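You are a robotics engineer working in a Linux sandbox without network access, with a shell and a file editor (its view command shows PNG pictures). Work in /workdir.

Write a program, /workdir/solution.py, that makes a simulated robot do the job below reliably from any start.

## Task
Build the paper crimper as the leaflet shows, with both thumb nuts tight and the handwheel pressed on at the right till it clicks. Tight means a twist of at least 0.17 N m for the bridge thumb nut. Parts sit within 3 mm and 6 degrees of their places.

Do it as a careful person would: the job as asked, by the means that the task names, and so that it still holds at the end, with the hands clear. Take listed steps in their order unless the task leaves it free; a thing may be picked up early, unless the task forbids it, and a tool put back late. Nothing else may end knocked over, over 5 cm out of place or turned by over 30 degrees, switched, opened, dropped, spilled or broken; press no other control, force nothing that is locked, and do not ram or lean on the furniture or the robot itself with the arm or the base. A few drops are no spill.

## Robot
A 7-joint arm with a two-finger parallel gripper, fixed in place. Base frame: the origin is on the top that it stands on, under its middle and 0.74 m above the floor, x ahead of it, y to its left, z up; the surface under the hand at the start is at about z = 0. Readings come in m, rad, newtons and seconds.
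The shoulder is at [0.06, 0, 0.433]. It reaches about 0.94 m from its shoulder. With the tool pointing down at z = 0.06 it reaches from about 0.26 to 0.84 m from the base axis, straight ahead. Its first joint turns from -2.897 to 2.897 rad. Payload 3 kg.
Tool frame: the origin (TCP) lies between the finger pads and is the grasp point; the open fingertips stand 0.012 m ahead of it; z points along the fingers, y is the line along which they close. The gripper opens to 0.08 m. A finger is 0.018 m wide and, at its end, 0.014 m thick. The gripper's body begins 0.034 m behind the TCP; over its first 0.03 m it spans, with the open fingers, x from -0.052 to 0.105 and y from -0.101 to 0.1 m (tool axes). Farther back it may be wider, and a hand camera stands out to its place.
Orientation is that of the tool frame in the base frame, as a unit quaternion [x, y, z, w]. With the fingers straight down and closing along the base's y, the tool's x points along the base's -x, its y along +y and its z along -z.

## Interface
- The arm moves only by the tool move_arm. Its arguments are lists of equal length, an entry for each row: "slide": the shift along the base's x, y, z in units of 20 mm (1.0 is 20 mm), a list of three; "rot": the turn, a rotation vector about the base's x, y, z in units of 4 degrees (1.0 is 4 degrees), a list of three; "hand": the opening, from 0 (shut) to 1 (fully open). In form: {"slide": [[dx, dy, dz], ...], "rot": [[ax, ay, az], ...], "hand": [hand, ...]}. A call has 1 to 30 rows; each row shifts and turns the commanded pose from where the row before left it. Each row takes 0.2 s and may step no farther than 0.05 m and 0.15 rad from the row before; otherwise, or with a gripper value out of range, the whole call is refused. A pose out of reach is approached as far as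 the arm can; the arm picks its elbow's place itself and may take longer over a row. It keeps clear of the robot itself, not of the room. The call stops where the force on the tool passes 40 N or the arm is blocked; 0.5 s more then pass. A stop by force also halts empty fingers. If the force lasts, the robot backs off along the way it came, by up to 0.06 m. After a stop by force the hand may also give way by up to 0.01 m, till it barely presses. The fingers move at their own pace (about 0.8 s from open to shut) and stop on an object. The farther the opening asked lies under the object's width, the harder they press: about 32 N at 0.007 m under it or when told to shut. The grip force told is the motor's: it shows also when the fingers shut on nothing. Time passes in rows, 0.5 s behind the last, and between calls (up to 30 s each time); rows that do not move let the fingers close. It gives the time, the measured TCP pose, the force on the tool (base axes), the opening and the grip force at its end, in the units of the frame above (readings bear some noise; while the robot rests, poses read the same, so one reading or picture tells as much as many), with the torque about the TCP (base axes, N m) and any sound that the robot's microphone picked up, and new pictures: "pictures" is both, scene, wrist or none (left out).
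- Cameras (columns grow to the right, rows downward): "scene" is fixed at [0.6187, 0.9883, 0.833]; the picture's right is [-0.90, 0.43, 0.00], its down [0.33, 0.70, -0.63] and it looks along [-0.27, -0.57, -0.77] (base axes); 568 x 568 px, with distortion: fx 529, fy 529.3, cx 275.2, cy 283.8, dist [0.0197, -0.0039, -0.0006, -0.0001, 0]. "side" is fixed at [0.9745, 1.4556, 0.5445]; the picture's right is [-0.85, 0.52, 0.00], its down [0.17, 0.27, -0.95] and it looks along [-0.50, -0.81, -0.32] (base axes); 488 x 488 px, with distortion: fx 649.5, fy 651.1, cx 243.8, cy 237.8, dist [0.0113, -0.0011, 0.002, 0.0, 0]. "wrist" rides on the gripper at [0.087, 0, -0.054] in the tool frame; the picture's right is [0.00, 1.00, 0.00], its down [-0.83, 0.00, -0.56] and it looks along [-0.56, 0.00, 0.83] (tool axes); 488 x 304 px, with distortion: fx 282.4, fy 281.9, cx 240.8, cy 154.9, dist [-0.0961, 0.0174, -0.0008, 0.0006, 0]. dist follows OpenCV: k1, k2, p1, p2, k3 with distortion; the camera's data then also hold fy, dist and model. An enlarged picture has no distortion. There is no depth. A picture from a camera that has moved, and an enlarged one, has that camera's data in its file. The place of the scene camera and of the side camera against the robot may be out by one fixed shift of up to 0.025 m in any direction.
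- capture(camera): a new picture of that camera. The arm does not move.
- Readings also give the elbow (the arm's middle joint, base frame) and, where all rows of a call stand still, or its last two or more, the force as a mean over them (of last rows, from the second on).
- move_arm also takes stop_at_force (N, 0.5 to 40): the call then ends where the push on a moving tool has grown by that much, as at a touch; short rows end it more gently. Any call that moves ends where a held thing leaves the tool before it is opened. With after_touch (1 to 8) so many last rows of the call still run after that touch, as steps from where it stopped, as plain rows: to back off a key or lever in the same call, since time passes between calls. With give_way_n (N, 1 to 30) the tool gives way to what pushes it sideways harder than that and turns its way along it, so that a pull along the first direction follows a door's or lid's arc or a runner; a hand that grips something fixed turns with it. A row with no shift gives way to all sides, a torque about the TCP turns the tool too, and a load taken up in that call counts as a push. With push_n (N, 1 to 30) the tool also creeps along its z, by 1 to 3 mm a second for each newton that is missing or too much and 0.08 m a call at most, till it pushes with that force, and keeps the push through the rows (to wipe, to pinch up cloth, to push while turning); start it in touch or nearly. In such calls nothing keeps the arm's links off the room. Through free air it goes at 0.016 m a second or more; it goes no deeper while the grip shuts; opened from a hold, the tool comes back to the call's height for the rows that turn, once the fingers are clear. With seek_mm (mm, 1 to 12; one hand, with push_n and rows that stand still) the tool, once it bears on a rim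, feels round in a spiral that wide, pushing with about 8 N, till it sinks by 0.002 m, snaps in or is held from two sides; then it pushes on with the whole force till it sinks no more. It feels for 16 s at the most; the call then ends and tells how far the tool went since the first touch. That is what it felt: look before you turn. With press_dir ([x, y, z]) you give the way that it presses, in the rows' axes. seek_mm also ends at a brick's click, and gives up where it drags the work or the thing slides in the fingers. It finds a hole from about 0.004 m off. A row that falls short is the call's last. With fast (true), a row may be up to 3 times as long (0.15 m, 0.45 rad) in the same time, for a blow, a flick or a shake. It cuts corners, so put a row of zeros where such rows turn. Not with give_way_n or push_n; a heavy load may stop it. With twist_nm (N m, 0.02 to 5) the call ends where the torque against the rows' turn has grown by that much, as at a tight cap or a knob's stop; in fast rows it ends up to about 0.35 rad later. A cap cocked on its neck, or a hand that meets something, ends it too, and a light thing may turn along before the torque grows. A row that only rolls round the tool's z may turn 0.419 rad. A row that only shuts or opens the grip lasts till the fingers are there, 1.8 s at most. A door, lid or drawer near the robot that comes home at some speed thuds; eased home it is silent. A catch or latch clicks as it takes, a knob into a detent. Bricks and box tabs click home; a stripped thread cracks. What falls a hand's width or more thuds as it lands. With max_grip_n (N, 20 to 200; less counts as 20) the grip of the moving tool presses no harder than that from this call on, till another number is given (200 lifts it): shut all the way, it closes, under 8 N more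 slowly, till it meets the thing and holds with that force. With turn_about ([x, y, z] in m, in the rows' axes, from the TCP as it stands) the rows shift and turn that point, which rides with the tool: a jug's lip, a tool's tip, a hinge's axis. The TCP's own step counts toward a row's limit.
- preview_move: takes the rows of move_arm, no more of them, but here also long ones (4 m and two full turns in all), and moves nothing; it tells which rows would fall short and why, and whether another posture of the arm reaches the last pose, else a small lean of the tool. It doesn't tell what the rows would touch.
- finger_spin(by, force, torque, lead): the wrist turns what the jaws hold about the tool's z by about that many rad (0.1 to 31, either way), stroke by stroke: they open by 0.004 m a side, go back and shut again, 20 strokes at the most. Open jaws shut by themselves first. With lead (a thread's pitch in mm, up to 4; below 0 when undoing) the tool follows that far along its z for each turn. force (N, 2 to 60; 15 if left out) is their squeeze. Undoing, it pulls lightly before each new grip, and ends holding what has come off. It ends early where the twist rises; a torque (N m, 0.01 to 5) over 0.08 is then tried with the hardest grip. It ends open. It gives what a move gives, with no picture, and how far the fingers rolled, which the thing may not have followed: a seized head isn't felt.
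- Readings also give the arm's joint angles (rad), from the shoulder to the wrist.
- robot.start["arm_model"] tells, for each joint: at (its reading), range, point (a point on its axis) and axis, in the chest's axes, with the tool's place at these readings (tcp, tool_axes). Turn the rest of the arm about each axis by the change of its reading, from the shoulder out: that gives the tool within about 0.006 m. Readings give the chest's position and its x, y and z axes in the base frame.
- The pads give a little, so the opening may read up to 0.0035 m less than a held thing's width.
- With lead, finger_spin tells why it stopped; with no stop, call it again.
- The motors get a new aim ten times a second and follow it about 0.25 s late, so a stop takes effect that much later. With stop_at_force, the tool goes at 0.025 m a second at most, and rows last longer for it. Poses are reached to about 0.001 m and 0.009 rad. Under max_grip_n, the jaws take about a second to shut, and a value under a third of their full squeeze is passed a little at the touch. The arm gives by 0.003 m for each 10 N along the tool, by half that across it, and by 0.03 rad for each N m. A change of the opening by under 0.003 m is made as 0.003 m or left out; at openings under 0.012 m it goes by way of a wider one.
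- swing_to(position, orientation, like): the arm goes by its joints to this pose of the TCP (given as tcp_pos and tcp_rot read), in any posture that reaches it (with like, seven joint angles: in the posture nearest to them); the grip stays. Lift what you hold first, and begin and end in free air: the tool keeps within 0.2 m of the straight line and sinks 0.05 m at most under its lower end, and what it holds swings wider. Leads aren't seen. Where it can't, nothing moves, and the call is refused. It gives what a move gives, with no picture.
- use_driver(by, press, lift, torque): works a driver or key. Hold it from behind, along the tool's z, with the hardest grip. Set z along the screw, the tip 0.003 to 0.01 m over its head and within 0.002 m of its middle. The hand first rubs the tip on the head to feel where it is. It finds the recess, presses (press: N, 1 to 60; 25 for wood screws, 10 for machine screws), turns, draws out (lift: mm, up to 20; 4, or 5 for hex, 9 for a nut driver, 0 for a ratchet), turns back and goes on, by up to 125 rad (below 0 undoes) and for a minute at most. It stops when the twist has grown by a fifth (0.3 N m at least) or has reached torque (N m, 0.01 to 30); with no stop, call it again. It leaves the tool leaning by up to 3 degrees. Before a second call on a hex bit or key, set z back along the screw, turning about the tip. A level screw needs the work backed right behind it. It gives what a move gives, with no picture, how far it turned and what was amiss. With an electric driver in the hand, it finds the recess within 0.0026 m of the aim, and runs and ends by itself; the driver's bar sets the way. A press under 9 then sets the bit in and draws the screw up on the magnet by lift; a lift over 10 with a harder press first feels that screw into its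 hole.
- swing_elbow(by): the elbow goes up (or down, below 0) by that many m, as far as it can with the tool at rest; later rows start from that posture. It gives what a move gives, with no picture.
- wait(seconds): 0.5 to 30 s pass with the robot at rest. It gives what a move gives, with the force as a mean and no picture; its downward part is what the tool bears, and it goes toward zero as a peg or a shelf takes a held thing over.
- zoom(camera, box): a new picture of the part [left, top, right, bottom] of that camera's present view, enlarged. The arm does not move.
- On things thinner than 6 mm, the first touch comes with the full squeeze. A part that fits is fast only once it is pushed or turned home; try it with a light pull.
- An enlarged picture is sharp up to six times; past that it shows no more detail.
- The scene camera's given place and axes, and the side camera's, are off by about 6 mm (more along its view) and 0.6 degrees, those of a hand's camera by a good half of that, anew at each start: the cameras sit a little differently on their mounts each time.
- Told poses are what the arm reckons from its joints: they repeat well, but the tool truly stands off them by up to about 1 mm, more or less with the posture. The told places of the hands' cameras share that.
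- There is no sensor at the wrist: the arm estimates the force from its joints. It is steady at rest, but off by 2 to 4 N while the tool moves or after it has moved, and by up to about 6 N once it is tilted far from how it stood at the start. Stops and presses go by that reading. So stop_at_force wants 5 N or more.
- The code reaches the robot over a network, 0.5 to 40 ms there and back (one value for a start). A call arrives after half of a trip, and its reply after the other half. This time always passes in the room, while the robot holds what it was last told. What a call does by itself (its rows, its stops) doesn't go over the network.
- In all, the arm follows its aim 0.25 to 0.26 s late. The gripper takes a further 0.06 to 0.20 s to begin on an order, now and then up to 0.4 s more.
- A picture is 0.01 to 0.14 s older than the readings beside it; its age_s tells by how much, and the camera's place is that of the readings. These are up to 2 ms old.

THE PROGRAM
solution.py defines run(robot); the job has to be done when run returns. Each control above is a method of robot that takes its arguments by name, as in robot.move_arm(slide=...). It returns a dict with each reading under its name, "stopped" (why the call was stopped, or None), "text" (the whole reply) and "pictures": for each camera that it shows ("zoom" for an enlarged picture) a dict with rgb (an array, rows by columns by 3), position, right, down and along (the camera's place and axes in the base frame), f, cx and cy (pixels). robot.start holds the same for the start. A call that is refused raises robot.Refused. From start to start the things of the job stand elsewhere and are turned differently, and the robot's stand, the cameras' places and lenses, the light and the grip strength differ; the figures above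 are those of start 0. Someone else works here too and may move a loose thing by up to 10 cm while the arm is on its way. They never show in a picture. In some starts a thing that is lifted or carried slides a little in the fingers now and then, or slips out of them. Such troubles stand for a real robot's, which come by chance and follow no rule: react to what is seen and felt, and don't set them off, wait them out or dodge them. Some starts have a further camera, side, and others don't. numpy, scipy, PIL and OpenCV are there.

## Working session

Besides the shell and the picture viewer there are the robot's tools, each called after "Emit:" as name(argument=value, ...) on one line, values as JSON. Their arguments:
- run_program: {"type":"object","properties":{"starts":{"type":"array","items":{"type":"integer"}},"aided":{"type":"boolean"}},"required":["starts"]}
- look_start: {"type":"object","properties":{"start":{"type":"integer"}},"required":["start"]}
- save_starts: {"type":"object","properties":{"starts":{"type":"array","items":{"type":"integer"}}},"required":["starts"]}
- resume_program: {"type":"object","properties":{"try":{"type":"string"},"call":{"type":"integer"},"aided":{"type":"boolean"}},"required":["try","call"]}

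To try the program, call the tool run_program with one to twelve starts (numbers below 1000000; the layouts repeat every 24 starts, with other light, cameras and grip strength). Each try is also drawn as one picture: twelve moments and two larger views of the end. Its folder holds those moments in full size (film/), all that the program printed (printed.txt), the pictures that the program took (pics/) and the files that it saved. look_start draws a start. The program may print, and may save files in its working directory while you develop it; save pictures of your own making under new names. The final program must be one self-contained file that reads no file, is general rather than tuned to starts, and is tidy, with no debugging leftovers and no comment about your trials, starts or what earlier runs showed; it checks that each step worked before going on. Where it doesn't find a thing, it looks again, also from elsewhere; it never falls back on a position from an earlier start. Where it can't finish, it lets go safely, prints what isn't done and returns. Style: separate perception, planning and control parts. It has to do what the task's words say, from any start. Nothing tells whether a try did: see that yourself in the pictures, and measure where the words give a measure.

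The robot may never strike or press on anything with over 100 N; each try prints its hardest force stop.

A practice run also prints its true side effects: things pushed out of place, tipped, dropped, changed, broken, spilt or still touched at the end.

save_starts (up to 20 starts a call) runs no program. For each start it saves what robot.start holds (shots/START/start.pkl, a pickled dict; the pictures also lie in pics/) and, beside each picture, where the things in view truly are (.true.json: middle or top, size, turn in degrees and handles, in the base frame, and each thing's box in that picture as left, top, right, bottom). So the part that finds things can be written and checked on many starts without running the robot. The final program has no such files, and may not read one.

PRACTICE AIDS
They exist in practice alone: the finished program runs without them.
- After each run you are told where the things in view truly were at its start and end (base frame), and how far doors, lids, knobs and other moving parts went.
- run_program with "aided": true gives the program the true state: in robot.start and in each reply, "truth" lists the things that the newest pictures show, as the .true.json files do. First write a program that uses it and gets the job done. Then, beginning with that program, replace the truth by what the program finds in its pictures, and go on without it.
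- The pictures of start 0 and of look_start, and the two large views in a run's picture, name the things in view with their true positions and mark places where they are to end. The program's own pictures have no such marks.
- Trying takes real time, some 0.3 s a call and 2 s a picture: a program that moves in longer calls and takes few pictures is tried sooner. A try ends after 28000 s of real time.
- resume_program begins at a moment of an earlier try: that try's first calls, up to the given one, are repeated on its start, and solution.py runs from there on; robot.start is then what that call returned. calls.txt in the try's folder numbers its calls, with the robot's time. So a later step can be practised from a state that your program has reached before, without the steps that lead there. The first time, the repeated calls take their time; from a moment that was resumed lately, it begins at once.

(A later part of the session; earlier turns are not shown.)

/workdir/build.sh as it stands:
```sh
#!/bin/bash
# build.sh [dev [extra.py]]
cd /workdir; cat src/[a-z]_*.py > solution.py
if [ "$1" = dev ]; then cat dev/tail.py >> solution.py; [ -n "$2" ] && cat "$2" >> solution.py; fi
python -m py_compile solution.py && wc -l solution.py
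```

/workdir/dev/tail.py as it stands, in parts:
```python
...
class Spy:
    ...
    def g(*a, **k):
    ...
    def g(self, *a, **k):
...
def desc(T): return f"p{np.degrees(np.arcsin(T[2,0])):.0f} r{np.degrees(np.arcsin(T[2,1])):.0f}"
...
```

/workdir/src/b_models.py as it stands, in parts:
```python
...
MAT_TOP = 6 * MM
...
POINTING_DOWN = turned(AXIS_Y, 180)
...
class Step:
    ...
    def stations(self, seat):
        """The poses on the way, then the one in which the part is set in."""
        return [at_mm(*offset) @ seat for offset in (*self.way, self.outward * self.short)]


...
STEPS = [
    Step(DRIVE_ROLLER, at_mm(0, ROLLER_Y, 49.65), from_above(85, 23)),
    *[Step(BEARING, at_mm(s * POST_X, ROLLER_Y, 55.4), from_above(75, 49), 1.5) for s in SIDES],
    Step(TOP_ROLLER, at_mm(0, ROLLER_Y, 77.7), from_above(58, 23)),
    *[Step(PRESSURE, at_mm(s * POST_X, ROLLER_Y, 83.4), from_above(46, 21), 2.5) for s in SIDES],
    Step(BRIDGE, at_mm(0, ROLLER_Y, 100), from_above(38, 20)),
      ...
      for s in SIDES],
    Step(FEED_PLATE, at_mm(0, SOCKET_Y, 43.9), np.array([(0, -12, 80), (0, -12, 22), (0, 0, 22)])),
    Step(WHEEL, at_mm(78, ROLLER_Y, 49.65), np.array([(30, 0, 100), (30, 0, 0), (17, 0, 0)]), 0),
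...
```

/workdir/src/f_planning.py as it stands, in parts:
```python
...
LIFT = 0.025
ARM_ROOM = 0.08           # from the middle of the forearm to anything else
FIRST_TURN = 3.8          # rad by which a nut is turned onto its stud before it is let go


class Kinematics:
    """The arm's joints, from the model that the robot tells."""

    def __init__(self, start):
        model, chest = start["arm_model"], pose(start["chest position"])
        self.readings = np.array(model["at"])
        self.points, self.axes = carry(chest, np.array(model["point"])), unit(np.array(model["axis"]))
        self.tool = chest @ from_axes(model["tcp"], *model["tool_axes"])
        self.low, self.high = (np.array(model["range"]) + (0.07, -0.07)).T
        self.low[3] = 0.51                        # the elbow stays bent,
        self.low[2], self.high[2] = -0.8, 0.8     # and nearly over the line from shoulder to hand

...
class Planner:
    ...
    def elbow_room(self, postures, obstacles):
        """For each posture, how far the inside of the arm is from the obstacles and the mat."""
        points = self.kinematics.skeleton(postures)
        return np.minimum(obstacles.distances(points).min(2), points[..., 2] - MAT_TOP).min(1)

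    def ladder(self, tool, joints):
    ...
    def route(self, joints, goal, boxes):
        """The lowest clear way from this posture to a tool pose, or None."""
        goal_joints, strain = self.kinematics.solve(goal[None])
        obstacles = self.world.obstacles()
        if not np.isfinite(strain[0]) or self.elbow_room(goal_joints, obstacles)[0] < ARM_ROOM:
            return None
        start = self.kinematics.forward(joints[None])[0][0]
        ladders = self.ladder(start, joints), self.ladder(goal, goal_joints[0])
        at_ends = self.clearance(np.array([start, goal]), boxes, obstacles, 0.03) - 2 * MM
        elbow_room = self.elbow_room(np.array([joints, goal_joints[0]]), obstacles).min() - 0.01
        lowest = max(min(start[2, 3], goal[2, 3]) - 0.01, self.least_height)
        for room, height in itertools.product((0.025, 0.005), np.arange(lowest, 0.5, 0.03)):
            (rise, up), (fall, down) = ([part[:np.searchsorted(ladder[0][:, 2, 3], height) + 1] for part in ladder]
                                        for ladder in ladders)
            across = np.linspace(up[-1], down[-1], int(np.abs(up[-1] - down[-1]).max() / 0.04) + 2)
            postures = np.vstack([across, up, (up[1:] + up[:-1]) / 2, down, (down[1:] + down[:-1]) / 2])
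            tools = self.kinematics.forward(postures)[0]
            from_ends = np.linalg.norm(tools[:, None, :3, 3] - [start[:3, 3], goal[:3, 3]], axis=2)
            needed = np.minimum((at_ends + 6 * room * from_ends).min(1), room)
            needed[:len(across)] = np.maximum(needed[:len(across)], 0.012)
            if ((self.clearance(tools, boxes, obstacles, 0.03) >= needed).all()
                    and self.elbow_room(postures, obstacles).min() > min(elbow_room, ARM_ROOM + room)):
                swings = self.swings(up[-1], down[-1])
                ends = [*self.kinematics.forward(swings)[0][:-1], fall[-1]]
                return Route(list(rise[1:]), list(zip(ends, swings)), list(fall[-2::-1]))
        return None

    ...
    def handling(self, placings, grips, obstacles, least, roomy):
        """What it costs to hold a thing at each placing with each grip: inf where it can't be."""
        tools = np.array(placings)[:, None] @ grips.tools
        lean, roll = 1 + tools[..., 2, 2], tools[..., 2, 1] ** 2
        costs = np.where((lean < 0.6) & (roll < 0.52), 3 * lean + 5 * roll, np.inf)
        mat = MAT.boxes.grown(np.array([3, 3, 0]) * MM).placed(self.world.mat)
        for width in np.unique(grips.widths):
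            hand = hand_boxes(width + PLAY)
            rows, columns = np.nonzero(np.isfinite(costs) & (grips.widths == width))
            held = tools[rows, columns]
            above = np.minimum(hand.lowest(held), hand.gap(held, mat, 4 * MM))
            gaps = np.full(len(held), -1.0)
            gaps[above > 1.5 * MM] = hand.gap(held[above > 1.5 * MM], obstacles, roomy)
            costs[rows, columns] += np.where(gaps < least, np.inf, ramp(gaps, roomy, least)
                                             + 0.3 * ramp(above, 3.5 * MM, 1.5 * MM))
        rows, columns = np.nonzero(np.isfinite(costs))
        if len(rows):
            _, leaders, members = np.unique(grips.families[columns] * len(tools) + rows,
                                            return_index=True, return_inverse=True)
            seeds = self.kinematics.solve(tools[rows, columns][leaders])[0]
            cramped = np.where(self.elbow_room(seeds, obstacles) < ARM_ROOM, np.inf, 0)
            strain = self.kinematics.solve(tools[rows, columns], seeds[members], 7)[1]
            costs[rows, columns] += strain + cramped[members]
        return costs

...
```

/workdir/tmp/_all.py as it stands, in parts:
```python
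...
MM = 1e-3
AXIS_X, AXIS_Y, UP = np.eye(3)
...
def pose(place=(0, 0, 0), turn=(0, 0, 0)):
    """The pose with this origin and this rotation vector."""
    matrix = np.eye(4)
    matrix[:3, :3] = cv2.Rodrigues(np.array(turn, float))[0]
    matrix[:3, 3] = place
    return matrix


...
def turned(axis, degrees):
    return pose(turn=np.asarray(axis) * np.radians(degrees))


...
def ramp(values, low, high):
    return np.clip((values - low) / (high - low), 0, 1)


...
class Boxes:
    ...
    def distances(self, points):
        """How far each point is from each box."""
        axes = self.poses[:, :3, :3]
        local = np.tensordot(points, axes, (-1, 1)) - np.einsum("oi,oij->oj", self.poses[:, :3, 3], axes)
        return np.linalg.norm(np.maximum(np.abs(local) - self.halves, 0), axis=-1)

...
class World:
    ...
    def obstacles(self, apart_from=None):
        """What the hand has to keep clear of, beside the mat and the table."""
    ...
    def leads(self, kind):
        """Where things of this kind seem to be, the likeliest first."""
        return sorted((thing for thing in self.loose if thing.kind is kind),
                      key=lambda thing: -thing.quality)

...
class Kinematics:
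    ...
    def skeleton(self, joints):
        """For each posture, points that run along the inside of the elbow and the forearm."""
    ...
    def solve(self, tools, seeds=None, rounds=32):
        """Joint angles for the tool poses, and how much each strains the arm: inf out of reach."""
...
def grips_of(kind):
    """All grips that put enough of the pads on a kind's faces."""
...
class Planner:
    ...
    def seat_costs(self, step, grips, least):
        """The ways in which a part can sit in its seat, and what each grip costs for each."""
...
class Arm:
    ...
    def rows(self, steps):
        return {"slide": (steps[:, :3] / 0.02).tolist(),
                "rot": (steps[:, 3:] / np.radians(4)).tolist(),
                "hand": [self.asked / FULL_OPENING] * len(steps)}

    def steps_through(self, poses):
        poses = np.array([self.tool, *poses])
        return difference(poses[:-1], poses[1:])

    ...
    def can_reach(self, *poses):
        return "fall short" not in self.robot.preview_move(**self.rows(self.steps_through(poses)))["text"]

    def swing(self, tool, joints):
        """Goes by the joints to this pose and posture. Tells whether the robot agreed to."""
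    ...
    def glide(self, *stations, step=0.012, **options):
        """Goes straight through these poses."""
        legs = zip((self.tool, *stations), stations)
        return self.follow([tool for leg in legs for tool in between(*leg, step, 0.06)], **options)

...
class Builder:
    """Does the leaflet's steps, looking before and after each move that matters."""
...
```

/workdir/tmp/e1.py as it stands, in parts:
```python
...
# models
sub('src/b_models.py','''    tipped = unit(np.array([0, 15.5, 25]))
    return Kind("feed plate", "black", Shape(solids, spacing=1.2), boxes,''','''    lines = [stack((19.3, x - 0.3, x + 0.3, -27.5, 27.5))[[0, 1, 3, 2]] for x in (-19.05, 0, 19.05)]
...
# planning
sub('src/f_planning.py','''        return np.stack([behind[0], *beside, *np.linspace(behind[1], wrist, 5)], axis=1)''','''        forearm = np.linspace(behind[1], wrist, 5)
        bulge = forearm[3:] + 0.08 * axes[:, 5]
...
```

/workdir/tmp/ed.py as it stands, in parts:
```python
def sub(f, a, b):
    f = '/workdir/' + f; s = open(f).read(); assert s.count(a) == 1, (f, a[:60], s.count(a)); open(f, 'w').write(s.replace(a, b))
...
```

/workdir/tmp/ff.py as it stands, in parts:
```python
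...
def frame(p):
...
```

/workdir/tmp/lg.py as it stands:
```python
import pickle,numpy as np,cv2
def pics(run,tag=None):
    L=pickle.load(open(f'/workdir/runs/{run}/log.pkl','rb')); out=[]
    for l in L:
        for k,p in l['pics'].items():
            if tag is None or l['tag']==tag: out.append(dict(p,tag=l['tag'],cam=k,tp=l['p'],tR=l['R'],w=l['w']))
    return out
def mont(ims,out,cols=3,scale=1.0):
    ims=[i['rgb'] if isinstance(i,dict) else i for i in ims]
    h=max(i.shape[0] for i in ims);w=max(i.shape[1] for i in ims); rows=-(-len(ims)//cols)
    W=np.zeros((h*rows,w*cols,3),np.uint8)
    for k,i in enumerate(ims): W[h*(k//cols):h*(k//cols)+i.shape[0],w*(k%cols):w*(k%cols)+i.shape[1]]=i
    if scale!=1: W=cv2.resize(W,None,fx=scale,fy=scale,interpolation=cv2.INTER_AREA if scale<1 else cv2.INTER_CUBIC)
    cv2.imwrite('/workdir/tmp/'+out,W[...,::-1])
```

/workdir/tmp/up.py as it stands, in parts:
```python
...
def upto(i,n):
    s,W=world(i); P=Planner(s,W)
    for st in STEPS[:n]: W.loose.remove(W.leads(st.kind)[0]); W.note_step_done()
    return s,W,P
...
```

```bash
cd /workdir; cat tmp/t6.py; echo ------; cat tmp/up.py; echo -----; cat tmp/dv.py; echo ----; cat tmp/ed.py; echo ---; cat dt; ls shots
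```

```text
from ld import *; load(globals())
exec(open('mos.py').read())
KN={k.name:k for k in NM.values()}
def world(i):
    d=pickle.load(open(f'w{i}.pkl','rb')); s,T=shot(i); W=World(); W.mat=d['mat'];W.leaflet=d['leaflet'];W.frame=Thing(FRAME,d['F']);W.bare=d['bare']
    for n,p,q in d['loose']:
        t=Thing(KN[n],p,q); tt=[x for x in T for key,kk in NM.items() if key in x['name'] and kk is t.kind]
        if tt:
            x=min(tt,key=lambda x:np.linalg.norm(t.middle-x['centre'])); t.pose=shifted(p,np.array(x['centre'])-t.middle)
            if not x['tilt'] or t.kind.spindle is not None:
                yaw=heading(p[:3,0]); t.pose=turned(UP,yaw); t.pose=shifted(t.pose,np.array(x['centre'])-t.middle)
        W.loose.append(t)
    return s,W
def desc(T): return f"p{np.degrees(np.arcsin(T[2,0])):.0f} r{np.degrees(np.arcsin(T[2,1])):.0f}"
if __name__=='__main__':
  for i in map(int,sys.argv[1:]):
    s,W=world(i); P=Planner(s,W); o=str(i)
    for st in STEPS:
        t0=time.time(); th=W.leads(st.kind)[0]
        pk=next(P.direct_picks(th,st),None); tag=''
        if pk is None: pk=next(P.staging_picks(th),None); tag='STAGE '
        r=np.linalg.norm(P.kinematics.outward(th.middle))
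        o+=f' | {st.kind.name.split()[-2 if st.kind in(BEARING,PRESSURE,DRIVE_ROLLER,TOP_ROLLER) else -1][:4]} r{r:.2f} {tag}'+('NONE' if pk is None else f'{desc(pk.tool)} w{pk.width*1e3:.0f} {np.round(carry(pk.in_hand,np.array(st.kind.waist)*MM)[::2]*1e3).astype(int)} c{pk.cost:.1f}')+f' t{time.time()-t0:.0f}'
        W.loose.remove(th); W.note_step_done()
    print(o,flush=True)
------
from t6 import *
np.set_printoptions(precision=2,suppress=True,linewidth=170)
def upto(i,n):
    s,W=world(i); P=Planner(s,W)
    for st in STEPS[:n]: W.loose.remove(W.leads(st.kind)[0]); W.note_step_done()
    return s,W,P
if __name__=='__main__':
  for i,n in ((7,10),(9,9)):
    s,W,P=upto(i,n); st=STEPS[n]; th=W.leads(st.kind)[0]; W.loose.remove(th); g=grips_of(st.kind); K=P.kinematics
    print('frame',W.frame.middle,heading(W.frame.pose[:3,0]),'part',th.middle)
    seats,c=P.seat_costs(st,g,0.6*MM); print('finite',np.isfinite(c).sum())
    ob=W.obstacles(); done=set()
    for k in np.argsort(c,axis=None)[:3000]:
        r,col=np.unravel_index(k,c.shape)
        if not np.isfinite(c[r,col]): break
        way=np.array([W.frame.pose@x@g.tools[col] for x in st.stations(seats[r])]); key=tuple(np.round(way[-1][:3,:3].ravel(),1))
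        if key in done: continue
        done.add(key); q,sn=K.solve(way)
        print(round(c[r,col],1),desc(way[-1]),'q',q[-1],'strain',sn,'room',P.elbow_room(q,ob),'gap',hand_boxes(g.widths[col]).gap(way,ob,.01)*1e3)
        if len(done)>5: break
-----
import os; os.environ['OMP_NUM_THREADS']='1'; os.environ['OPENBLAS_NUM_THREADS']='1'
import glob,sys
from ld import draw,shot
from lg import mont
_src=''.join(open(f).read() for f in sorted(glob.glob('/workdir/src/[a-z]_*.py')))+open('/workdir/dev/tail.py').read()
open('/workdir/tmp/_all.py','w').write(_src); exec(compile(_src,'/workdir/tmp/_all.py','exec'))
def rd(r):
    if isinstance(r,tuple): return f"/workdir/runs/{r[0]:03d}_start{r[1]}"
    return sorted(glob.glob(f'/workdir/runs/{int(r):03d}_*' if str(r).isdigit() else f'/workdir/runs/*{r}'))[-1]
def state(r,n=None):
    fs=sorted(glob.glob(rd(r)+'/state_*.pkl'),key=lambda f:int(f.split('_')[-1][:-4]))
    return undump(fs[-1] if n is None else rd(r)+f'/state_{n}.pkl')
def fits(r): return undump(rd(r)+'/fits.pkl')
def show(r,idx,cols=3,scale=1.0,gamma=.7):
    F=fits(r); ims=[]
    for i in idx:
        name,views,kind,T,B,a=F[i]; im=draw(views[-1],[(kind,T)],scale,gamma,B); cv2.putText(im,f'{i} {name[6:]}',(3,15),0,.5,(255,255,0)); ims.append(im)
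    mont(ims,'a.png',cols)
if __name__=='__main__': show(sys.argv[1],list(map(int,sys.argv[2:])))
----
def sub(f, a, b):
    f = '/workdir/' + f; s = open(f).read(); assert s.count(a) == 1, (f, a[:60], s.count(a)); open(f, 'w').write(s.replace(a, b))
def between(f, a, b, new):
    f = '/workdir/' + f; s = open(f).read(); i = s.index(a); j = s.index(b, i) if b else len(s); open(f, 'w').write(s[:i] + new + s[j:])
---
#!/bin/bash
# dt RUN START [width]
cut -c1-${3:-170} $(ls -d /workdir/runs/$(printf %03d $1)_start${2:-*} | tail -1)/dev.txt | grep -v "^     "
0
1
10
11
2
3
4
5
6
7
8
9
```

Emit:
look_start(start=9)

```text
time_s: 0.0
tcp_pos: [0.2109, -0.3434, 0.3337]
tcp_rot: [0.0, 1.0, 0.0, 0.0]
ft_force: [0.0, 0.0, 0.0]
ft_torque: [0.0, 0.0, 0.0]
gripper_width: 0.08
grasp_force: 0.0
joint angles: [-1.131, -0.38, -0.028, 2.745, -0.014, 0.777, -1.147]
elbow: [0.0411, 0.0358, 0.7572]
chest position: [-0.0, 0.0001, 0.433]
chest axes: [[1.0, 0.0, 0.0], [0.0, 1.0, 0.0], [0.0, 0.0, 1.0]]
pictures: runs/029_start9/pics/000_scene.png, runs/029_start9/pics/000_wrist.png, runs/029_start9/pics/000_side.png
```

View /workdir/runs/029_start9/pics/000_scene.png

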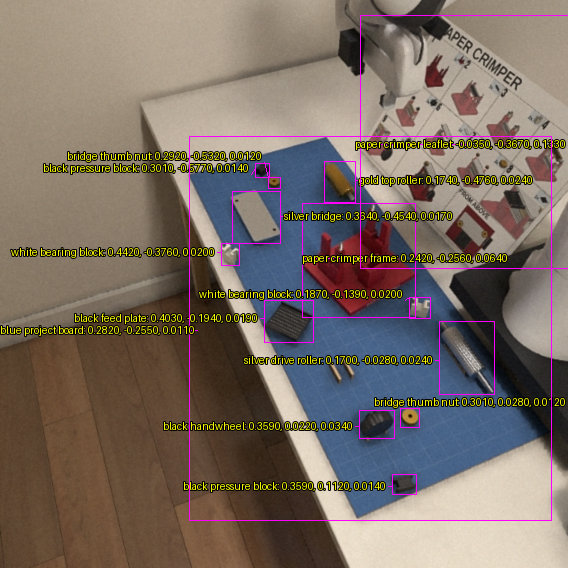

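```bash
cd /workdir/tmp; time python up.py
```

```text
frame [0.46 0.17 0.07] 144.9717996595428 part [0.77 0.28 0.03]
finite 0
frame [ 0.24 -0.26  0.07] -166.9898175014711 part [ 0.4  -0.19  0.02]
finite 120
1.2 p-10 r0 q [-1.12  0.4   0.17  2.92 -0.   -0.01 -2.76] strain [ inf 1.6  1.4  1.16] room [0.13 0.11 0.12 0.12] gap [10.   10.   10.    4.06]
1.2 p10 r-0 q [-1.12  0.4   0.17  2.92 -0.   -0.01  0.39] strain [ inf 1.6  1.4  1.16] room [0.13 0.11 0.12 0.12] gap [10.   10.   10.    4.06]
1.7 p0 r-0 q [-0.89  0.48  0.    2.95 -0.   -0.29  0.45] strain [ inf 2.19 1.82 1.73] room [0.13 0.1  0.07 0.09] gap [10.  10.   7.9  4.2]
real	0m7.045s
user	0m11.432s
sys	0m0.837s
```

```bash
cd /workdir/tmp; cat > up2.py <<'E'
from up import *
import up,t6
s,W,P=upto(7,10); st=STEPS[10]; th=W.leads(st.kind)[0]; W.loose.remove(th); g=grips_of(st.kind); K=P.kinematics
t6.ARM_ROOM=0.0
seats,c=P.seat_costs(st,g,0.6*MM); print('finite',np.isfinite(c).sum())
ob=W.obstacles(); done=set()
for k in np.argsort(c,axis=None)[:3000]:
    r,col=np.unravel_index(k,c.shape)
    if not np.isfinite(c[r,col]): break
    way=np.array([W.frame.pose@x@g.tools[col] for x in st.stations(seats[r])]); key=tuple(np.round(way[-1][:3,:3].ravel(),1))
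    if key in done: continue
    done.add(key); q,sn=K.solve(way)
    pts=K.skeleton(q); d=ob.distances(pts)
    print(round(c[r,col],1),desc(way[-1]),'q',q[-1],'strain',sn,'\n  room',np.round(d.min(2).min(0)*1e3),d.min(0).argmin(1))
    if len(done)>7: break
print(len(ob.poses))
E
python up2.py; cat ld.py | head -20; cat ../runs/028_start3/printed.txt | tail -5
```

```text
finite 382
1.7 p10 r0 q [ 0.98  0.62 -0.29  2.68  0.05 -0.17 -1.83] strain [0.87 0.26 0.23 0.2 ] 
  room [199. 224. 289. 273. 280. 207. 157. 132.  86.  62.] [2 7 2 7 8 9 9 8 9 8]
2.1 p10 r15 q [ 1.06  0.59 -0.35  2.55 -0.15  0.25 -1.67] strain [0.18 0.06 0.07 0.07] 
  room [213. 220. 300. 267. 284. 221. 161. 133.  97.  61.] [2 7 2 7 7 9 9 8 9 8]
2.1 p20 r0 q [ 1.35  0.75 -0.5   2.68  0.1  -0.22 -1.66] strain [1.03 0.46 0.45 0.44] 
  room [187. 143. 235. 175. 210. 157. 114. 109.  54.  55.] [2 7 7 7 7 8 9 8 9 8]
2.5 p19 r15 q [ 1.36  0.7  -0.54  2.56 -0.15  0.19 -1.55] strain [0.34 0.29 0.32 0.36] 
  room [193. 158. 252. 191. 222. 180. 124. 109.  62.  38.] [2 7 7 7 7 8 9 8 9 8]
2.9 p30 r0 q [ 1.63  0.89 -0.66  2.67  0.1  -0.19 -1.48] strain [1.12 1.01 1.   1.  ] 
  room [122.  80. 159.  95. 146. 124.  85.  95.  52.  60.] [7 7 7 7 7 8 9 8 9 8]
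3.3 p9 r30 q [ 0.96  0.62 -0.25  2.38 -0.24  0.64 -1.62] strain [0.05 0.05 0.05 0.06] 
  room [224. 234. 312. 281. 292. 222. 157. 123.  98.  52.] [2 7 2 7 7 9 9 8 9 8]
3.4 p29 r15 q [ 1.58  0.81 -0.7   2.56 -0.17  0.18 -1.44] strain [0.49 0.98 1.04 1.1 ] 
  room [147. 110. 196. 131. 174. 155. 101.  98.  47.  37.] [2 7 7 7 7 8 9 8 9 8]
3.4 p17 r30 q [ 1.16  0.66 -0.38  2.39 -0.35  0.61 -1.49] strain [0.14 0.12 0.12 0.13] 
  room [216. 197. 294. 235. 253. 200. 133. 104.  78.  37.] [2 7 7 7 7 8 9 8 8 8]
33
import glob,pickle,json,sys,time
def load(g,upto='z'):
    src=''.join(open(f).read() for f in sorted(glob.glob('/workdir/src/[a-z]_*.py')) if f.split('/')[-1][0]<=upto)
    open('/workdir/tmp/_all.py','w').write(src)
    exec(compile(src,'/workdir/tmp/_all.py','exec'),g)
def shot(i):
    s=pickle.load(open(f'/workdir/shots/{i}/start.pkl','rb')); T={}
    for c in('wrist','side','scene'):
        for t in json.load(open(f'/workdir/shots/{i}/pics/000_{c}.true.json'))['things']: T[(t['name'],tuple(t['centre']))]=t
    return s,list(T.values())
def draw(v,items,scale=1.5,gamma=.7,blockers=()):
    import numpy as np,cv2
    im=(255*(v.rgb/255.)**gamma).astype(np.uint8); im=cv2.resize(im,None,fx=scale,fy=scale,interpolation=cv2.INTER_CUBIC)
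    for k,T,*txt in items:
        P,uv,n=v.samples(k.shape,T,blockers)
        for u in uv[::2]:
            if abs(u).max()<3000: cv2.circle(im,tuple(np.round(((u+.5)*scale-.5)*16).astype(int)),8,(0,255,0),-1,cv2.LINE_AA,4)
        if txt and len(uv): cv2.putText(im,txt[0],tuple((uv.min(0)*scale).clip(0,3000).astype(int)),0,.45,(255,255,0),1,cv2.LINE_AA)
    return im
Setback: the arm has met something.
Setback: the arm has met something.
Not done: black pressure block, silver bridge, thumb nut, thumb nut, feed plate, handwheel.
calls 389 sim 772.7 cpu 290 wall 871
```

```bash
cd /workdir/tmp; cp -r ../src ../bak/src4; cat > e2.py <<'E'
from ed import *
f='src/f_planning.py'
sub(f,"ARM_ROOM = 0.08           # from the middle of the forearm to anything else\n","ARM_ROOM = 7 * MM         # between the arm's links and anything else\n")
sub(f,'''class Kinematics:
    """The arm's joints, from the model that the robot tells."""
''','''class Kinematics:
    """The arm's joints, from the model that the robot tells."""
    GIRTHS = np.array([0.07] * 8 + [0.051] * 2)     # the arm's radius round its skeleton's points
''')
sub(f,'''        """For each posture, how far the inside of the arm is from the obstacles and the mat."""
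        points = self.kinematics.skeleton(postures)
        return np.minimum(obstacles.distances(points).min(2), points[..., 2] - MAT_TOP).min(1)
''','''        """For each posture, how far the arm's links are from the obstacles and the mat."""
        points = self.kinematics.skeleton(postures)
        distances = np.minimum(obstacles.distances(points).min(2), points[..., 2] - MAT_TOP)
        return (distances - self.kinematics.GIRTHS).min(1)
''')
sub(f,'''            cramped = np.where(self.elbow_room(seeds, obstacles) < ARM_ROOM, np.inf, 0)
''','''            room = self.elbow_room(seeds, obstacles)
            cramped = np.where(room < ARM_ROOM, np.inf, 3 * ramp(room, 0.035, ARM_ROOM))
''')
sub(f,"obstacles).min() - 0.01\n","obstacles).min() - 5 * MM\n")
sub('src/b_models.py',"(0, -12, 80), (0, -12, 22)","(0, -12, 62), (0, -12, 22)")
E
python e2.py; (timeout 550 python t6.py 7 0 1 2 3 4 > t6a.txt &  timeout 550 python t6.py 5 6 8 10 11 > t6b.txt; wait); cat t6a.txt t6b.txt; python up.py
```

```text
7 | driv r0.66 p0 r0 w28 [-10   7] c1.0 t1 | bear r0.56 p0 r0 w16 [10 14] c2.5 t1 | bear r0.29 p0 r0 w16 [ 5 14] c3.6 t0 | top r0.24 p10 r0 w28 [0 3] c1.6 t1 | pres r0.84 p-30 r0 w16 [ 5 13] c6.0 t1 | pres r0.38 p30 r0 w16 [-5 13] c4.4 t0 | brid r0.39 p0 r0 w54 [0 7] c0.5 t1 | nut r0.82 STAGE p-20 r0 w24 [ 5 10] c2.9 t1 | nut r0.30 p0 r0 w24 [0 9] c1.8 t0 | plat r0.64 p0 r0 w56 [20  1] c1.8 t1 | hand r0.76 p10 r-15 w50 [0 6] c5.7 t1
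0 | driv r0.74 p0 r0 w28 [-10   7] c1.1 t0 | bear r0.57 p0 r0 w16 [ 5 14] c2.0 t1 | bear r0.73 p0 r0 w16 [ 0 13] c1.9 t1 | top r0.32 p10 r0 w28 [0 3] c0.5 t1 | pres r0.43 STAGE p-2 r-11 w28 [0 9] c4.0 t1 | pres r0.49 STAGE p20 r0 w28 [0 9] c2.0 t1 | brid r0.47 p0 r0 w54 [0 5] c0.5 t0 | nut r0.35 p0 r0 w24 [0 7] c0.6 t1 | nut r0.78 STAGE p-10 r0 w24 [0 9] c1.7 t1 | plat r0.79 STAGE p-7 r2 w60 [0 0] c1.0 t2 | hand r0.85 STAGE p-30 r0 w50 [-5  9] c7.9 t1
1 | driv r0.67 p0 r0 w28 [-10   6] c0.7 t1 | bear r0.76 p0 r0 w16 [ 0 13] c2.0 t0 | bear r0.34 p0 r0 w16 [ 0 13] c2.2 t1 | top r0.28 p10 r0 w28 [0 3] c0.9 t1 | pres r0.49 p0 r0 w16 [ 0 14] c1.3 t0 | pres r0.70 p0 r0 w16 [ 0 14] c1.6 t0 | brid r0.45 p0 r0 w54 [0 6] c0.5 t0 | nut r0.28 p0 r0 w24 [0 8] c2.0 t0 | nut r0.71 p0 r0 w24 [0 9] c0.7 t0 | plat r0.81 STAGE p20 r0 w60 [0 6] c2.0 t2 | hand r0.79 STAGE p-10 r0 w50 [0 0] c0.4 t2
2 | driv r0.68 p0 r0 w28 [-10   6] c0.6 t1 | bear r0.38 p0 r0 w16 [-10  14] c2.7 t1 | bear r0.67 STAGE p-20 r0 w28 [0 7] c1.8 t1 | top r0.27 p10 r0 w28 [0 3] c1.0 t2 | pres r0.75 p-10 r0 w16 [ 0 15] c2.3 t0 | pres r0.50 STAGE p10 r0 w28 [0 5] c0.8 t1 | brid r0.43 p0 r0 w54 [0 3] c0.4 t0 | nut r0.29 p0 r0 w24 [0 7] c1.4 t0 | nut r0.72 p0 r0 w24 [0 6] c0.1 t0 | plat r0.74 p0 r0 w56 [-15   0] c0.8 t1 | hand r0.79 p-20 r0 w50 [0 6] c2.0 t0
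3 | driv r0.66 p0 r0 w28 [-10   6] c0.6 t0 | bear r0.70 p0 r0 w16 [ 0 13] c1.9 t0 | bear r0.29 p0 r0 w16 [ 5 14] c3.8 t0 | top r0.26 p0 r15 w28 [0 6] c1.4 t1 | pres r0.52 p0 r0 w16 [ 0 14] c1.3 t0 | pres r0.80 STAGE NONE t0 | brid r0.42 p0 r0 w54 [0 5] c0.5 t0 | nut r0.78 STAGE p-10 r0 w24 [0 8] c1.3 t1 | nut r0.33 p0 r0 w24 [0 7] c0.8 t0 | plat r0.63 p-10 r0 w56 [ 0 13] c2.3 t1 | hand r0.78 p-20 r0 w50 [0 6] c2.2 t0
4 | driv r0.72 p0 r0 w28 [-10   6] c0.6 t0 | bear r0.50 p50 r0 w16 [ 0 20] c4.6 t0 | bear r0.51 p0 r0 w16 [ 0 13] c1.9 t0 | top r0.30 p10 r0 w28 [0 3] c0.6 t1 | pres r0.40 p0 r0 w16 [ 0 14] c1.3 t0 | pres r0.78 p-10 r0 w16 [ 0 15] c1.7 t0 | brid r0.44 p0 r0 w54 [0 7] c0.5 t0 | nut r0.32 p0 r0 w24 [0 9] c1.4 t0 | nut r0.83 STAGE p-20 r0 w24 [ 5 10] c4.6 t0 | plat r0.73 p0 r2 w56 [5 0] c0.6 t0 | hand r0.83 STAGE p-20 r0 w50 [0 6] c3.4 t1
5 | driv r0.65 p0 r15 w28 [-10   7] c1.3 t1 | bear r0.55 p0 r0 w16 [ 5 14] c2.7 t1 | bear r0.29 p0 r0 w16 [ 5 14] c3.1 t0 | top r0.22 p10 r0 w28 [0 3] c1.9 t1 | pres r0.36 STAGE p-10 r0 w28 [ 0 10] c2.2 t1 | pres r0.82 STAGE NONE t0 | brid r0.37 p0 r0 w54 [0 8] c0.6 t1 | nut r0.72 p0 r0 w24 [0 9] c0.8 t1 | nut r0.30 p0 r0 w24 [ 0 10] c2.1 t0 | plat r0.67 p-10 r0 w56 [0 3] c0.4 t2 | hand r0.75 p10 r-15 w50 [0 6] c2.8 t1
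6 | driv r0.65 p0 r0 w28 [-10   6] c0.6 t1 | bear r0.68 p0 r0 w16 [ 0 13] c1.9 t1 | bear r0.27 p-20 r0 w16 [-5 17] c3.7 t0 | top r0.22 p0 r15 w28 [0 7] c2.2 t1 | pres r0.81 STAGE NONE t0 | pres r0.21 p-20 r0 w16 [ 0 15] c3.2 t0 | brid r0.37 p0 r0 w54 [0 6] c0.5 t0 | nut r0.21 STAGE p-20 r0 w24 [ 0 11] c2.6 t1 | nut r0.66 p0 r0 w24 [0 8] c0.6 t1 | plat r0.65 p0 r0 w56 [10  7] c0.8 t1 | hand r0.75 p10 r-15 w50 [0 6] c2.8 t1
8 | driv r0.66 p0 r0 w28 [-10   6] c0.6 t1 | bear r0.35 p0 r0 w16 [ 0 13] c2.2 t0 | bear r0.66 p-10 r0 w16 [-5 15] c2.7 t0 | top r0.24 p10 r0 w28 [0 3] c1.5 t1 | pres r0.82 STAGE p-30 r0 w28 [ 0 13] c3.1 t1 | pres r0.37 p0 r0 w16 [ 0 14] c1.4 t0 | brid r0.38 p0 r0 w54 [0 8] c0.5 t0 | nut r0.31 p0 r0 w24 [ 0 10] c1.7 t0 | nut r0.77 p0 r0 w24 [0 9] c1.2 t0 | plat r0.44 p-10 r0 w56 [0 3] c0.5 t1 | hand r0.77 STAGE p-10 r0 w50 [0 0] c0.1 t1
10 | driv r0.66 p0 r0 w28 [-10   6] c0.6 t1 | bear r0.43 p0 r0 w16 [ 0 13] c1.9 t1 | bear r0.42 p0 r0 w16 [ 0 13] c1.9 t0 | top r0.24 STAGE p50 r0 w28 [ 5 17] c5.2 t1 | pres r0.37 p0 r0 w16 [ 0 14] c1.3 t0 | pres r0.60 p6 r-1 w16 [ 0 14] c1.3 t0 | brid r0.40 p0 r0 w54 [0 6] c0.5 t0 | nut r0.31 p0 r0 w24 [0 9] c1.5 t0 | nut r0.70 p0 r0 w24 [0 9] c0.7 t0 | plat r0.81 p10 r0 w56 [5 7] c1.5 t0 | hand r0.77 p10 r-15 w50 [0 6] c4.6 t0
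11 | driv r0.62 p0 r0 w28 [-10   6] c0.6 t1 | bear r0.77 p0 r0 w16 [-5 14] c2.1 t0 | bear r0.37 p0 r0 w16 [ 0 13] c2.0 t1 | top r0.24 p-0 r15 w28 [0 7] c1.7 t1 | pres r0.47 p-10 r0 w16 [ 0 15] c1.6 t0 | pres r0.31 STAGE p10 r0 w28 [ 0 10] c1.4 t1 | brid r0.41 p0 r0 w54 [0 7] c0.5 t0 | nut r0.25 STAGE p10 r0 w24 [ 0 10] c2.3 t1 | nut r0.73 p0 r0 w24 [ 0 10] c1.0 t0 | plat r0.68 p10 r0 w56 [20 10] c2.3 t0 | hand r0.74 p10 r0 w50 [0 6] c2.6 t1
frame [0.46 0.17 0.07] 144.9717996595428 part [0.77 0.28 0.03]
finite 104
3.0 p10 r15 q [ 1.06  0.59 -0.35  2.55 -0.15  0.25 -1.67] strain [0.18 0.06 0.07 0.07] room [0.07 0.01 0.02 0.03] gap [10.    3.72  4.62  4.62]
3.3 p10 r0 q [ 0.98  0.62 -0.29  2.68  0.05 -0.17 -1.83] strain [0.87 0.26 0.23 0.2 ] room [0.1  0.01 0.02 0.02] gap [10.    0.75  6.04  4.06]
4.8 p9 r30 q [ 0.96  0.62 -0.25  2.38 -0.24  0.64 -1.62] strain [0.05 0.05 0.05 0.06] room [0.06 0.   0.01 0.02] gap [ 10.   -10.79   0.09   5.81]
frame [ 0.24 -0.26  0.07] -166.9898175014711 part [ 0.4  -0.19  0.02]
finite 194
1.2 p-10 r0 q [-1.12  0.4   0.17  2.92 -0.   -0.01 -2.76] strain [ inf 1.6  1.4  1.16] room [0.06 0.04 0.05 0.05] gap [10.   10.   10.    4.06]
1.2 p10 r-0 q [-1.12  0.4   0.17  2.92 -0.   -0.01  0.39] strain [ inf 1.6  1.4  1.16] room [0.06 0.04 0.05 0.05] gap [10.   10.   10.    4.06]
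3.0 p0 r-0 q [-0.89  0.48  0.    2.95 -0.   -0.29  0.45] strain [2.2  2.19 1.82 1.73] room [0.   0.03 0.02 0.02] gap [10.  10.   7.9  4.2]
4.5 p-0 r0 q [-0.9   0.48  0.    2.95 -0.   -0.29 -2.69] strain [2.2  2.26 1.82 1.73] room [0.   0.03 0.02 0.02] gap [10.  10.   7.9  4.2]
```

```bash
cd /workdir; cat > dev/x9.py <<'E'
def DEV(robot):
    b = Builder(robot); arm = b.arm; K = b.planner.kinematics
    print('range', robot.start['arm_model']['range'])
    robot.zoom(camera='scene', box=[400, 230, 568, 430])
    robot.capture(camera='side')
    T = pose((0.30, -0.05, 0.25)) @ turned(UP, 0) @ POINTING_DOWN
    q, s = K.solve(T[None]); print('s', s); arm.swing(T, q[0])
    robot.capture(camera='wrist')
    for x in (0.29, 0.28, 0.27, 0.26, 0.25, 0.24):
        G = pose((x, -0.05, 0.12)) @ POINTING_DOWN
        print('x', x, arm.can_reach(G)); arm.glide(G, stop_at_force=10); print('q', arm.joints, arm.tool[:3, 3])
    for p in (20, 35, 50):
        for x in (0.2, 0.17, 0.15):
            G = pose((x, -0.03, 0.03)) @ POINTING_DOWN @ turned(AXIS_Y, p)
            print('p', p, x, np.round(G[:3, 2], 2), robot.preview_move(**arm.rows(arm.steps_through([pose((0.28, -0.03, 0.08)) @ POINTING_DOWN @ turned(AXIS_Y, p), G])))['text'][:300].replace('\n', ' '), np.round(K.solve(G[None])[0], 2), K.solve(G[None])[1])
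    robot.capture(camera='wrist'); robot.capture(camera='scene')
E
./build.sh dev dev/x9.py
```

```text
2580 solution.py
```

Emit:
run_program(starts=[9], aided=true)

```text
start 9: the program ran to its end; ended at 15 s after 27 calls; force stops 0; side effects: none; picture: runs/030_start9/film.png
truly, at the start (base frame, m): paper crimper frame middle [0.242, -0.256, 0.064], turned -167.0 degrees; silver drive roller middle [0.17, -0.028, 0.024], turned -11.0 degrees; gold top roller middle [0.174, -0.476, 0.024], turned 1.0 degrees; white bearing block middle [0.442, -0.376, 0.02], turned -149.0 degrees; black pressure block middle [0.301, -0.577, 0.014], turned 119.0 degrees; white bearing block middle [0.187, -0.139, 0.02], turned -128.0 degrees; black pressure block middle [0.359, 0.112, 0.014], turned 81.0 degrees; silver bridge middle [0.364, -0.454, 0.017], turned 91.0 degrees; black feed plate middle [0.403, -0.194, 0.019], turned 37.0 degrees; bridge thumb nut middle [0.292, -0.532, 0.012], turned -155.0 degrees; bridge thumb nut middle [0.301, 0.028, 0.012], turned -140.0 degrees; black handwheel middle [0.359, 0.022, 0.034], turned -91.0 degrees; paper crimper leaflet middle [-0.035, -0.367, 0.133], turned 94.0 degrees; blue project board middle [0.282, -0.255, 0.011], turned 91.0 degrees
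truly, at the end (base frame, m): paper crimper frame middle [0.242, -0.256, 0.064], turned -167.0 degrees; silver drive roller middle [0.17, -0.028, 0.024], turned -11.0 degrees; gold top roller middle [0.174, -0.476, 0.024], turned 1.0 degrees; white bearing block middle [0.442, -0.376, 0.02], turned -149.0 degrees; black pressure block middle [0.301, -0.577, 0.014], turned 119.0 degrees; white bearing block middle [0.187, -0.139, 0.02], turned -128.0 degrees; black pressure block middle [0.359, 0.112, 0.014], turned 81.0 degrees; silver bridge middle [0.364, -0.454, 0.017], turned 91.0 degrees; black feed plate middle [0.403, -0.194, 0.019], turned 37.0 degrees; bridge thumb nut middle [0.292, -0.532, 0.012], turned -155.0 degrees; bridge thumb nut middle [0.301, 0.028, 0.012], turned -140.0 degrees; black handwheel middle [0.359, 0.022, 0.034], turned -91.0 degrees; blue project board middle [0.282, -0.255, 0.011], turned 91.0 degrees; paper crimper leaflet middle [-0.035, -0.367, 0.133], turned 94.0 degrees
ld fall short: row 1, 2 (row 1: joint 3, 6 at its end (1 is at the shoulder); short by 0.013 m and 0.157 rad; no clearp 35 0.17 [-0.57  0.   -0.82] would fall short: row 1, 2 (row 1: joint 3, 6 at its end (1 is at the shoulder); short by 0.013 m and 0.157 rad; no cleap 35 0.15 [-0.57  0.   -0.82] would fall short: row 1, 2 (row 1: joint 3, 6 at its end (1 is at the shoulder); short by 0.013 m and 0.157 rad; no cleap 50 0.2 [-0.77  0.   -0.64] would fall short: row 1, 2 (row 1: joint 3, 6 at its end (1 is at the shoulder); short by 0.025 m and 0.419 rad; another p 50 0.17 [-0.77  0.   -0.64] would fall short: row 1, 2 (row 1: joint 3, 6 at its end (1 is at the shoulder); short by 0.025 m and 0.419 rad; no cleap 50 0.15 [-0.77  0.   -0.64] would fall short: row 1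, 2 (row 1: joint 3, 6 at its end (1 is at the shoulder); short by 0.025 m and 0.419 rad; no cleacalls 27 sim 14.8 cpu 1 wall 12
```

```bash
cd /workdir; cut -c1-420 runs/030_start9/dev.txt; ls runs/030_start9/pics; cd tmp; python -c "
import cv2,glob
from lg import mont
fs=sorted(glob.glob('../runs/030_start9/pics/*.png')); print(fs)
ims=[cv2.imread(f)[:,:,::-1].copy() for f in fs if '000_' not in f]
mont(ims,'a.png',3)"
```

```text
range [[-2.86234, 2.86234], [-1.72788, 1.72788], [-2.86234, 2.86234], [0.10472, 3.03687], [-2.86234, 2.86234], [-0.57596, 3.12414], [-3.64774, 2.07694]]
s [inf]
x 0.29 True
q [ 2.855 -0.354 -2.852  2.714  2.395 -0.134 -2.416] [ 0.2907 -0.0507  0.1218]
  #7 preview_move {} z0 fNone wNone  None would fall short: row 1 (row 1: joint 1, 3 at its end (1 is at the shoulder); short by 0.012 m and 0.017 rad; another posture of the arm reaches the last pose)
x 0.28 False
  #8 move_arm {'stop_at_force': 10} z0.1217 f[0.0, -0.6, 0.2] w0.08  None out of reach, approached as far as the arm can: row 1 (row 1: joint 1, 3 at its end (1 is at the shoulder); short by 0.012 m and 0.017 rad)
q [ 2.852 -0.354 -2.848  2.714  2.395 -0.136 -2.414] [ 0.2906 -0.0507  0.1217]
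  #9 preview_move {} z0 fNone wNone  None would fall short: row 1 (row 1: joint 1, 3 at its end (1 is at the shoulder); short by 0.012 m and 0.017 rad; another posture of the arm reaches the last pose)
x 0.27 False
  #10 move_arm {'stop_at_force': 10} z0.1225 f[1.1, -0.2, -0.5] w0.08  None out of reach, approached as far as the arm can: row 2 (row 2: joint 1, 3 at its end (1 is at the shoulder); short by 0.012 m and 0.017 rad)
q [ 2.85  -0.335 -2.852  2.747  2.388 -0.113 -2.412] [ 0.2811 -0.0509  0.1225]
  #11 preview_move {} z0 fNone wNone  None would fall short: row 1 (row 1: joint 1, 3 at its end (1 is at the shoulder); short by 0.018 m and 0.017 rad; another posture of the arm reaches the last pose)
x 0.26 False
  #12 move_arm {'stop_at_force': 10} z0.1235 f[2.1, -0.6, 0.4] w0.08  None out of reach, approached as far as the arm can: row 1 (row 1: joint 1, 3 at its end (1 is at the shoulder); short by 0.007 m and 0.017 rad)
q [ 2.852 -0.328 -2.855  2.758  2.388 -0.108 -2.41 ] [ 0.2778 -0.0513  0.1235]
  #13 preview_move {} z0 fNone wNone  None would fall short: row 1 (row 1: joint 1, 3 at its end (1 is at the shoulder); short by 0.024 m and 0.017 rad; no clear posture reaches the last pose from here; it does with the tool turned by [-0.192, 0.192, 0.0] rad about the base axes)
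x 0.25 False
  #14 move_arm {'stop_at_force': 10} z0.1235 f[1.3, -0.2, 0.0] w0.08  None out of reach, approached as far as the arm can: row 1 (row 1: joint 1, 3 at its end (1 is at the shoulder); short by 0.005 m and 0.017 rad)
q [ 2.876 -0.321 -2.878  2.772  2.389 -0.096 -2.409] [ 0.2735 -0.051   0.1235]
  #15 preview_move {} z0 fNone wNone  None would fall short: row 1 (row 1: joint 1, 3 at its end (1 is at the shoulder); short by 0.029 m and 0.017 rad; no clear posture reaches the last pose from here; it does with the tool turned by [0.0, 0.262, 0.0] rad about the base axes)
x 0.24 False
  #16 move_arm {'stop_at_force': 10} z0.1244 f[1.5, -0.7, -0.2] w0.08  None out of reach, approached as far as the arm can: row 1 (row 1: joint 1, 3 at its end (1 is at the shoulder); short by 0.006 m and 0.017 rad)
q [ 2.878 -0.311 -2.878  2.787  2.384 -0.089 -2.402] [ 0.2685 -0.0511  0.1244]
  #17 preview_move {} z0 fNone wNone  None would fall short: row 2 (row 2: the arm would meet the robot's body; short by 0.044 m and 0.0 rad; no clear posture reaches the last pose from here; it does with the tool turned by [-0.349, 0.367, 0.122] rad about the base axes)
p 20 0.2 [-0.34  0.   -0.94] would fall short: row 2 (row 2: the arm would meet the robot's body; short by 0.044 m and 0.0 rad; no clear posture reaches the last pose from here; it does with the tool turned by [-0.349, 0.367, 0.122] rad about the base axes) [[ 0.07  0.73 -0.33  2.97 -0.68 -0.23  0.42]] [1.93155271]
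  #18 preview_move {} z0 fNone wNone  None would fall short: row 2 (row 2: the arm would meet the robot's body; short by 0.074 m and 0.0 rad; no clear posture reaches the last pose from here)
p 20 0.17 [-0.34  0.   -0.94] would fall short: row 2 (row 2: the arm would meet the robot's body; short by 0.074 m and 0.0 rad; no clear posture reaches the last pose from here) [[ 0.29  0.89 -0.52  2.97 -0.94 -0.44  0.69]] [3.29582344]
  #19 preview_move {} z0 fNone wNone  None would fall short: row 2 (row 2: the arm would meet the robot's body; short by 0.094 m and 0.0 rad; no clear posture reaches the last pose from here)
p 20 0.15 [-0.34  0.   -0.94] would fall short: row 2 (row 2: the arm would meet the robot's body; short by 0.094 m and 0.0 rad; no clear posture reaches the last pose from here) [[ 0.33  0.96 -0.55  2.97 -0.98 -0.51  0.74]] [inf]
  #20 preview_move {} z0 fNone wNone  None would fall short: row 1, 2 (row 1: joint 3, 6 at its end (1 is at the shoulder); short by 0.013 m and 0.157 rad; no clear posture reaches the last pose from here; it does with the tool turned by [-0.157, 0.192, 0.105] rad about the base axes)
p 35 0.2 [-0.57  0.   -0.82] would fall short: row 1, 2 (row 1: joint 3, 6 at its end (1 is at the shoulder); short by 0.013 m and 0.157 rad; no clear posture reaches the last pose from here; it does with the tool turned by [-0.157, 0.192, 0.105] rad about the base axes) [[-0.01  0.64 -0.08  2.88 -0.02  0.22 -0.07]] [0.94060398]
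  #21 preview_move {} z0 fNone wNone  None would fall short: row 1, 2 (row 1: joint 3, 6 at its end (1 is at the shoulder); short by 0.013 m and 0.157 rad; no clear posture reaches the last pose from here; it does with the tool turned by [0.0, 0.524, 0.0] rad about the base axes)
p 35 0.17 [-0.57  0.   -0.82] would fall short: row 1, 2 (row 1: joint 3, 6 at its end (1 is at the shoulder); short by 0.013 m and 0.157 rad; no clear posture reaches the last pose from here; it does with the tool turned by [0.0, 0.524, 0.0] rad about the base axes) [[-0.01  0.68 -0.09  2.95 -0.02  0.13 -0.08]] [1.35071964]
  #22 preview_move {} z0 fNone wNone  None would fall short: row 1, 2 (row 1: joint 3, 6 at its end (1 is at the shoulder); short by 0.013 m and 0.157 rad; no clear posture reaches the last pose from here; it does with the tool turned by [0.0, 0.524, 0.0] rad about the base axes)
p 35 0.15 [-0.57  0.   -0.82] would fall short: row 1, 2 (row 1: joint 3, 6 at its end (1 is at the shoulder); short by 0.013 m and 0.157 rad; no clear posture reaches the last pose from here; it does with the tool turned by [0.0, 0.524, 0.0] rad about the base axes) [[-0.09  0.71 -0.16  2.97 -0.44  0.08  0.21]] [1.61165797]
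  #23 preview_move {} z0 fNone wNone  None would fall short: row 1, 2 (row 1: joint 3, 6 at its end (1 is at the shoulder); short by 0.025 m and 0.419 rad; another posture of the arm reaches the last pose)
p 50 0.2 [-0.77  0.   -0.64] would fall short: row 1, 2 (row 1: joint 3, 6 at its end (1 is at the shoulder); short by 0.025 m and 0.419 rad; another posture of the arm reaches the last pose) [[-0.02  0.7  -0.07  2.71 -0.05  0.6  -0.04]] [0.20698633]
  #24 preview_move {} z0 fNone wNone  None would fall short: row 1, 2 (row 1: joint 3, 6 at its end (1 is at the shoulder); short by 0.025 m and 0.419 rad; no clear posture reaches the last pose from here; it does with the tool turned by [-0.122, 0.192, 0.14] rad about the base axes)
p 50 0.17 [-0.77  0.   -0.64] would fall short: row 1, 2 (row 1: joint 3, 6 at its end (1 is at the shoulder); short by 0.025 m and 0.419 rad; no clear posture reaches the last pose from here; it does with the tool turned by [-0.122, 0.192, 0.14] rad about the base axes) [[-0.01  0.71 -0.08  2.78 -0.05  0.52 -0.05]] [0.44769765]
  #25 preview_move {} z0 fNone wNone  None would fall short: row 1, 2 (row 1: joint 3, 6 at its end (1 is at the shoulder); short by 0.025 m and 0.419 rad; no clear posture reaches the last pose from here; it does with the tool turned by [0.0, 0.262, 0.0] rad about the base axes)
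p 50 0.15 [-0.77  0.   -0.64] would fall short: row 1, 2 (row 1: joint 3, 6 at its end (1 is at the shoulder); short by 0.025 m and 0.419 rad; no clear posture reaches the last pose from here; it does with the tool turned by [0.0, 0.262, 0.0] rad about the base axes) [[-0.01  0.73 -0.08  2.83 -0.05  0.46 -0.05]] [0.64507357]
calls 27 sim 14.8 cpu 1 wall 12
000_scene.json
000_scene.png
000_side.json
000_side.png
000_wrist.json
000_wrist.png
001_zoom.json
001_zoom.png
002_side.json
002_side.png
004_wrist.json
004_wrist.png
027_wrist.json
027_wrist.png
028_scene.json
028_scene.png
['../runs/030_start9/pics/000_scene.png', '../runs/030_start9/pics/000_side.png', '../runs/030_start9/pics/000_wrist.png', '../runs/030_start9/pics/001_zoom.png', '../runs/030_start9/pics/002_side.png', '../runs/030_start9/pics/004_wrist.png', '../runs/030_start9/pics/027_wrist.png', '../runs/030_start9/pics/028_scene.png']
```

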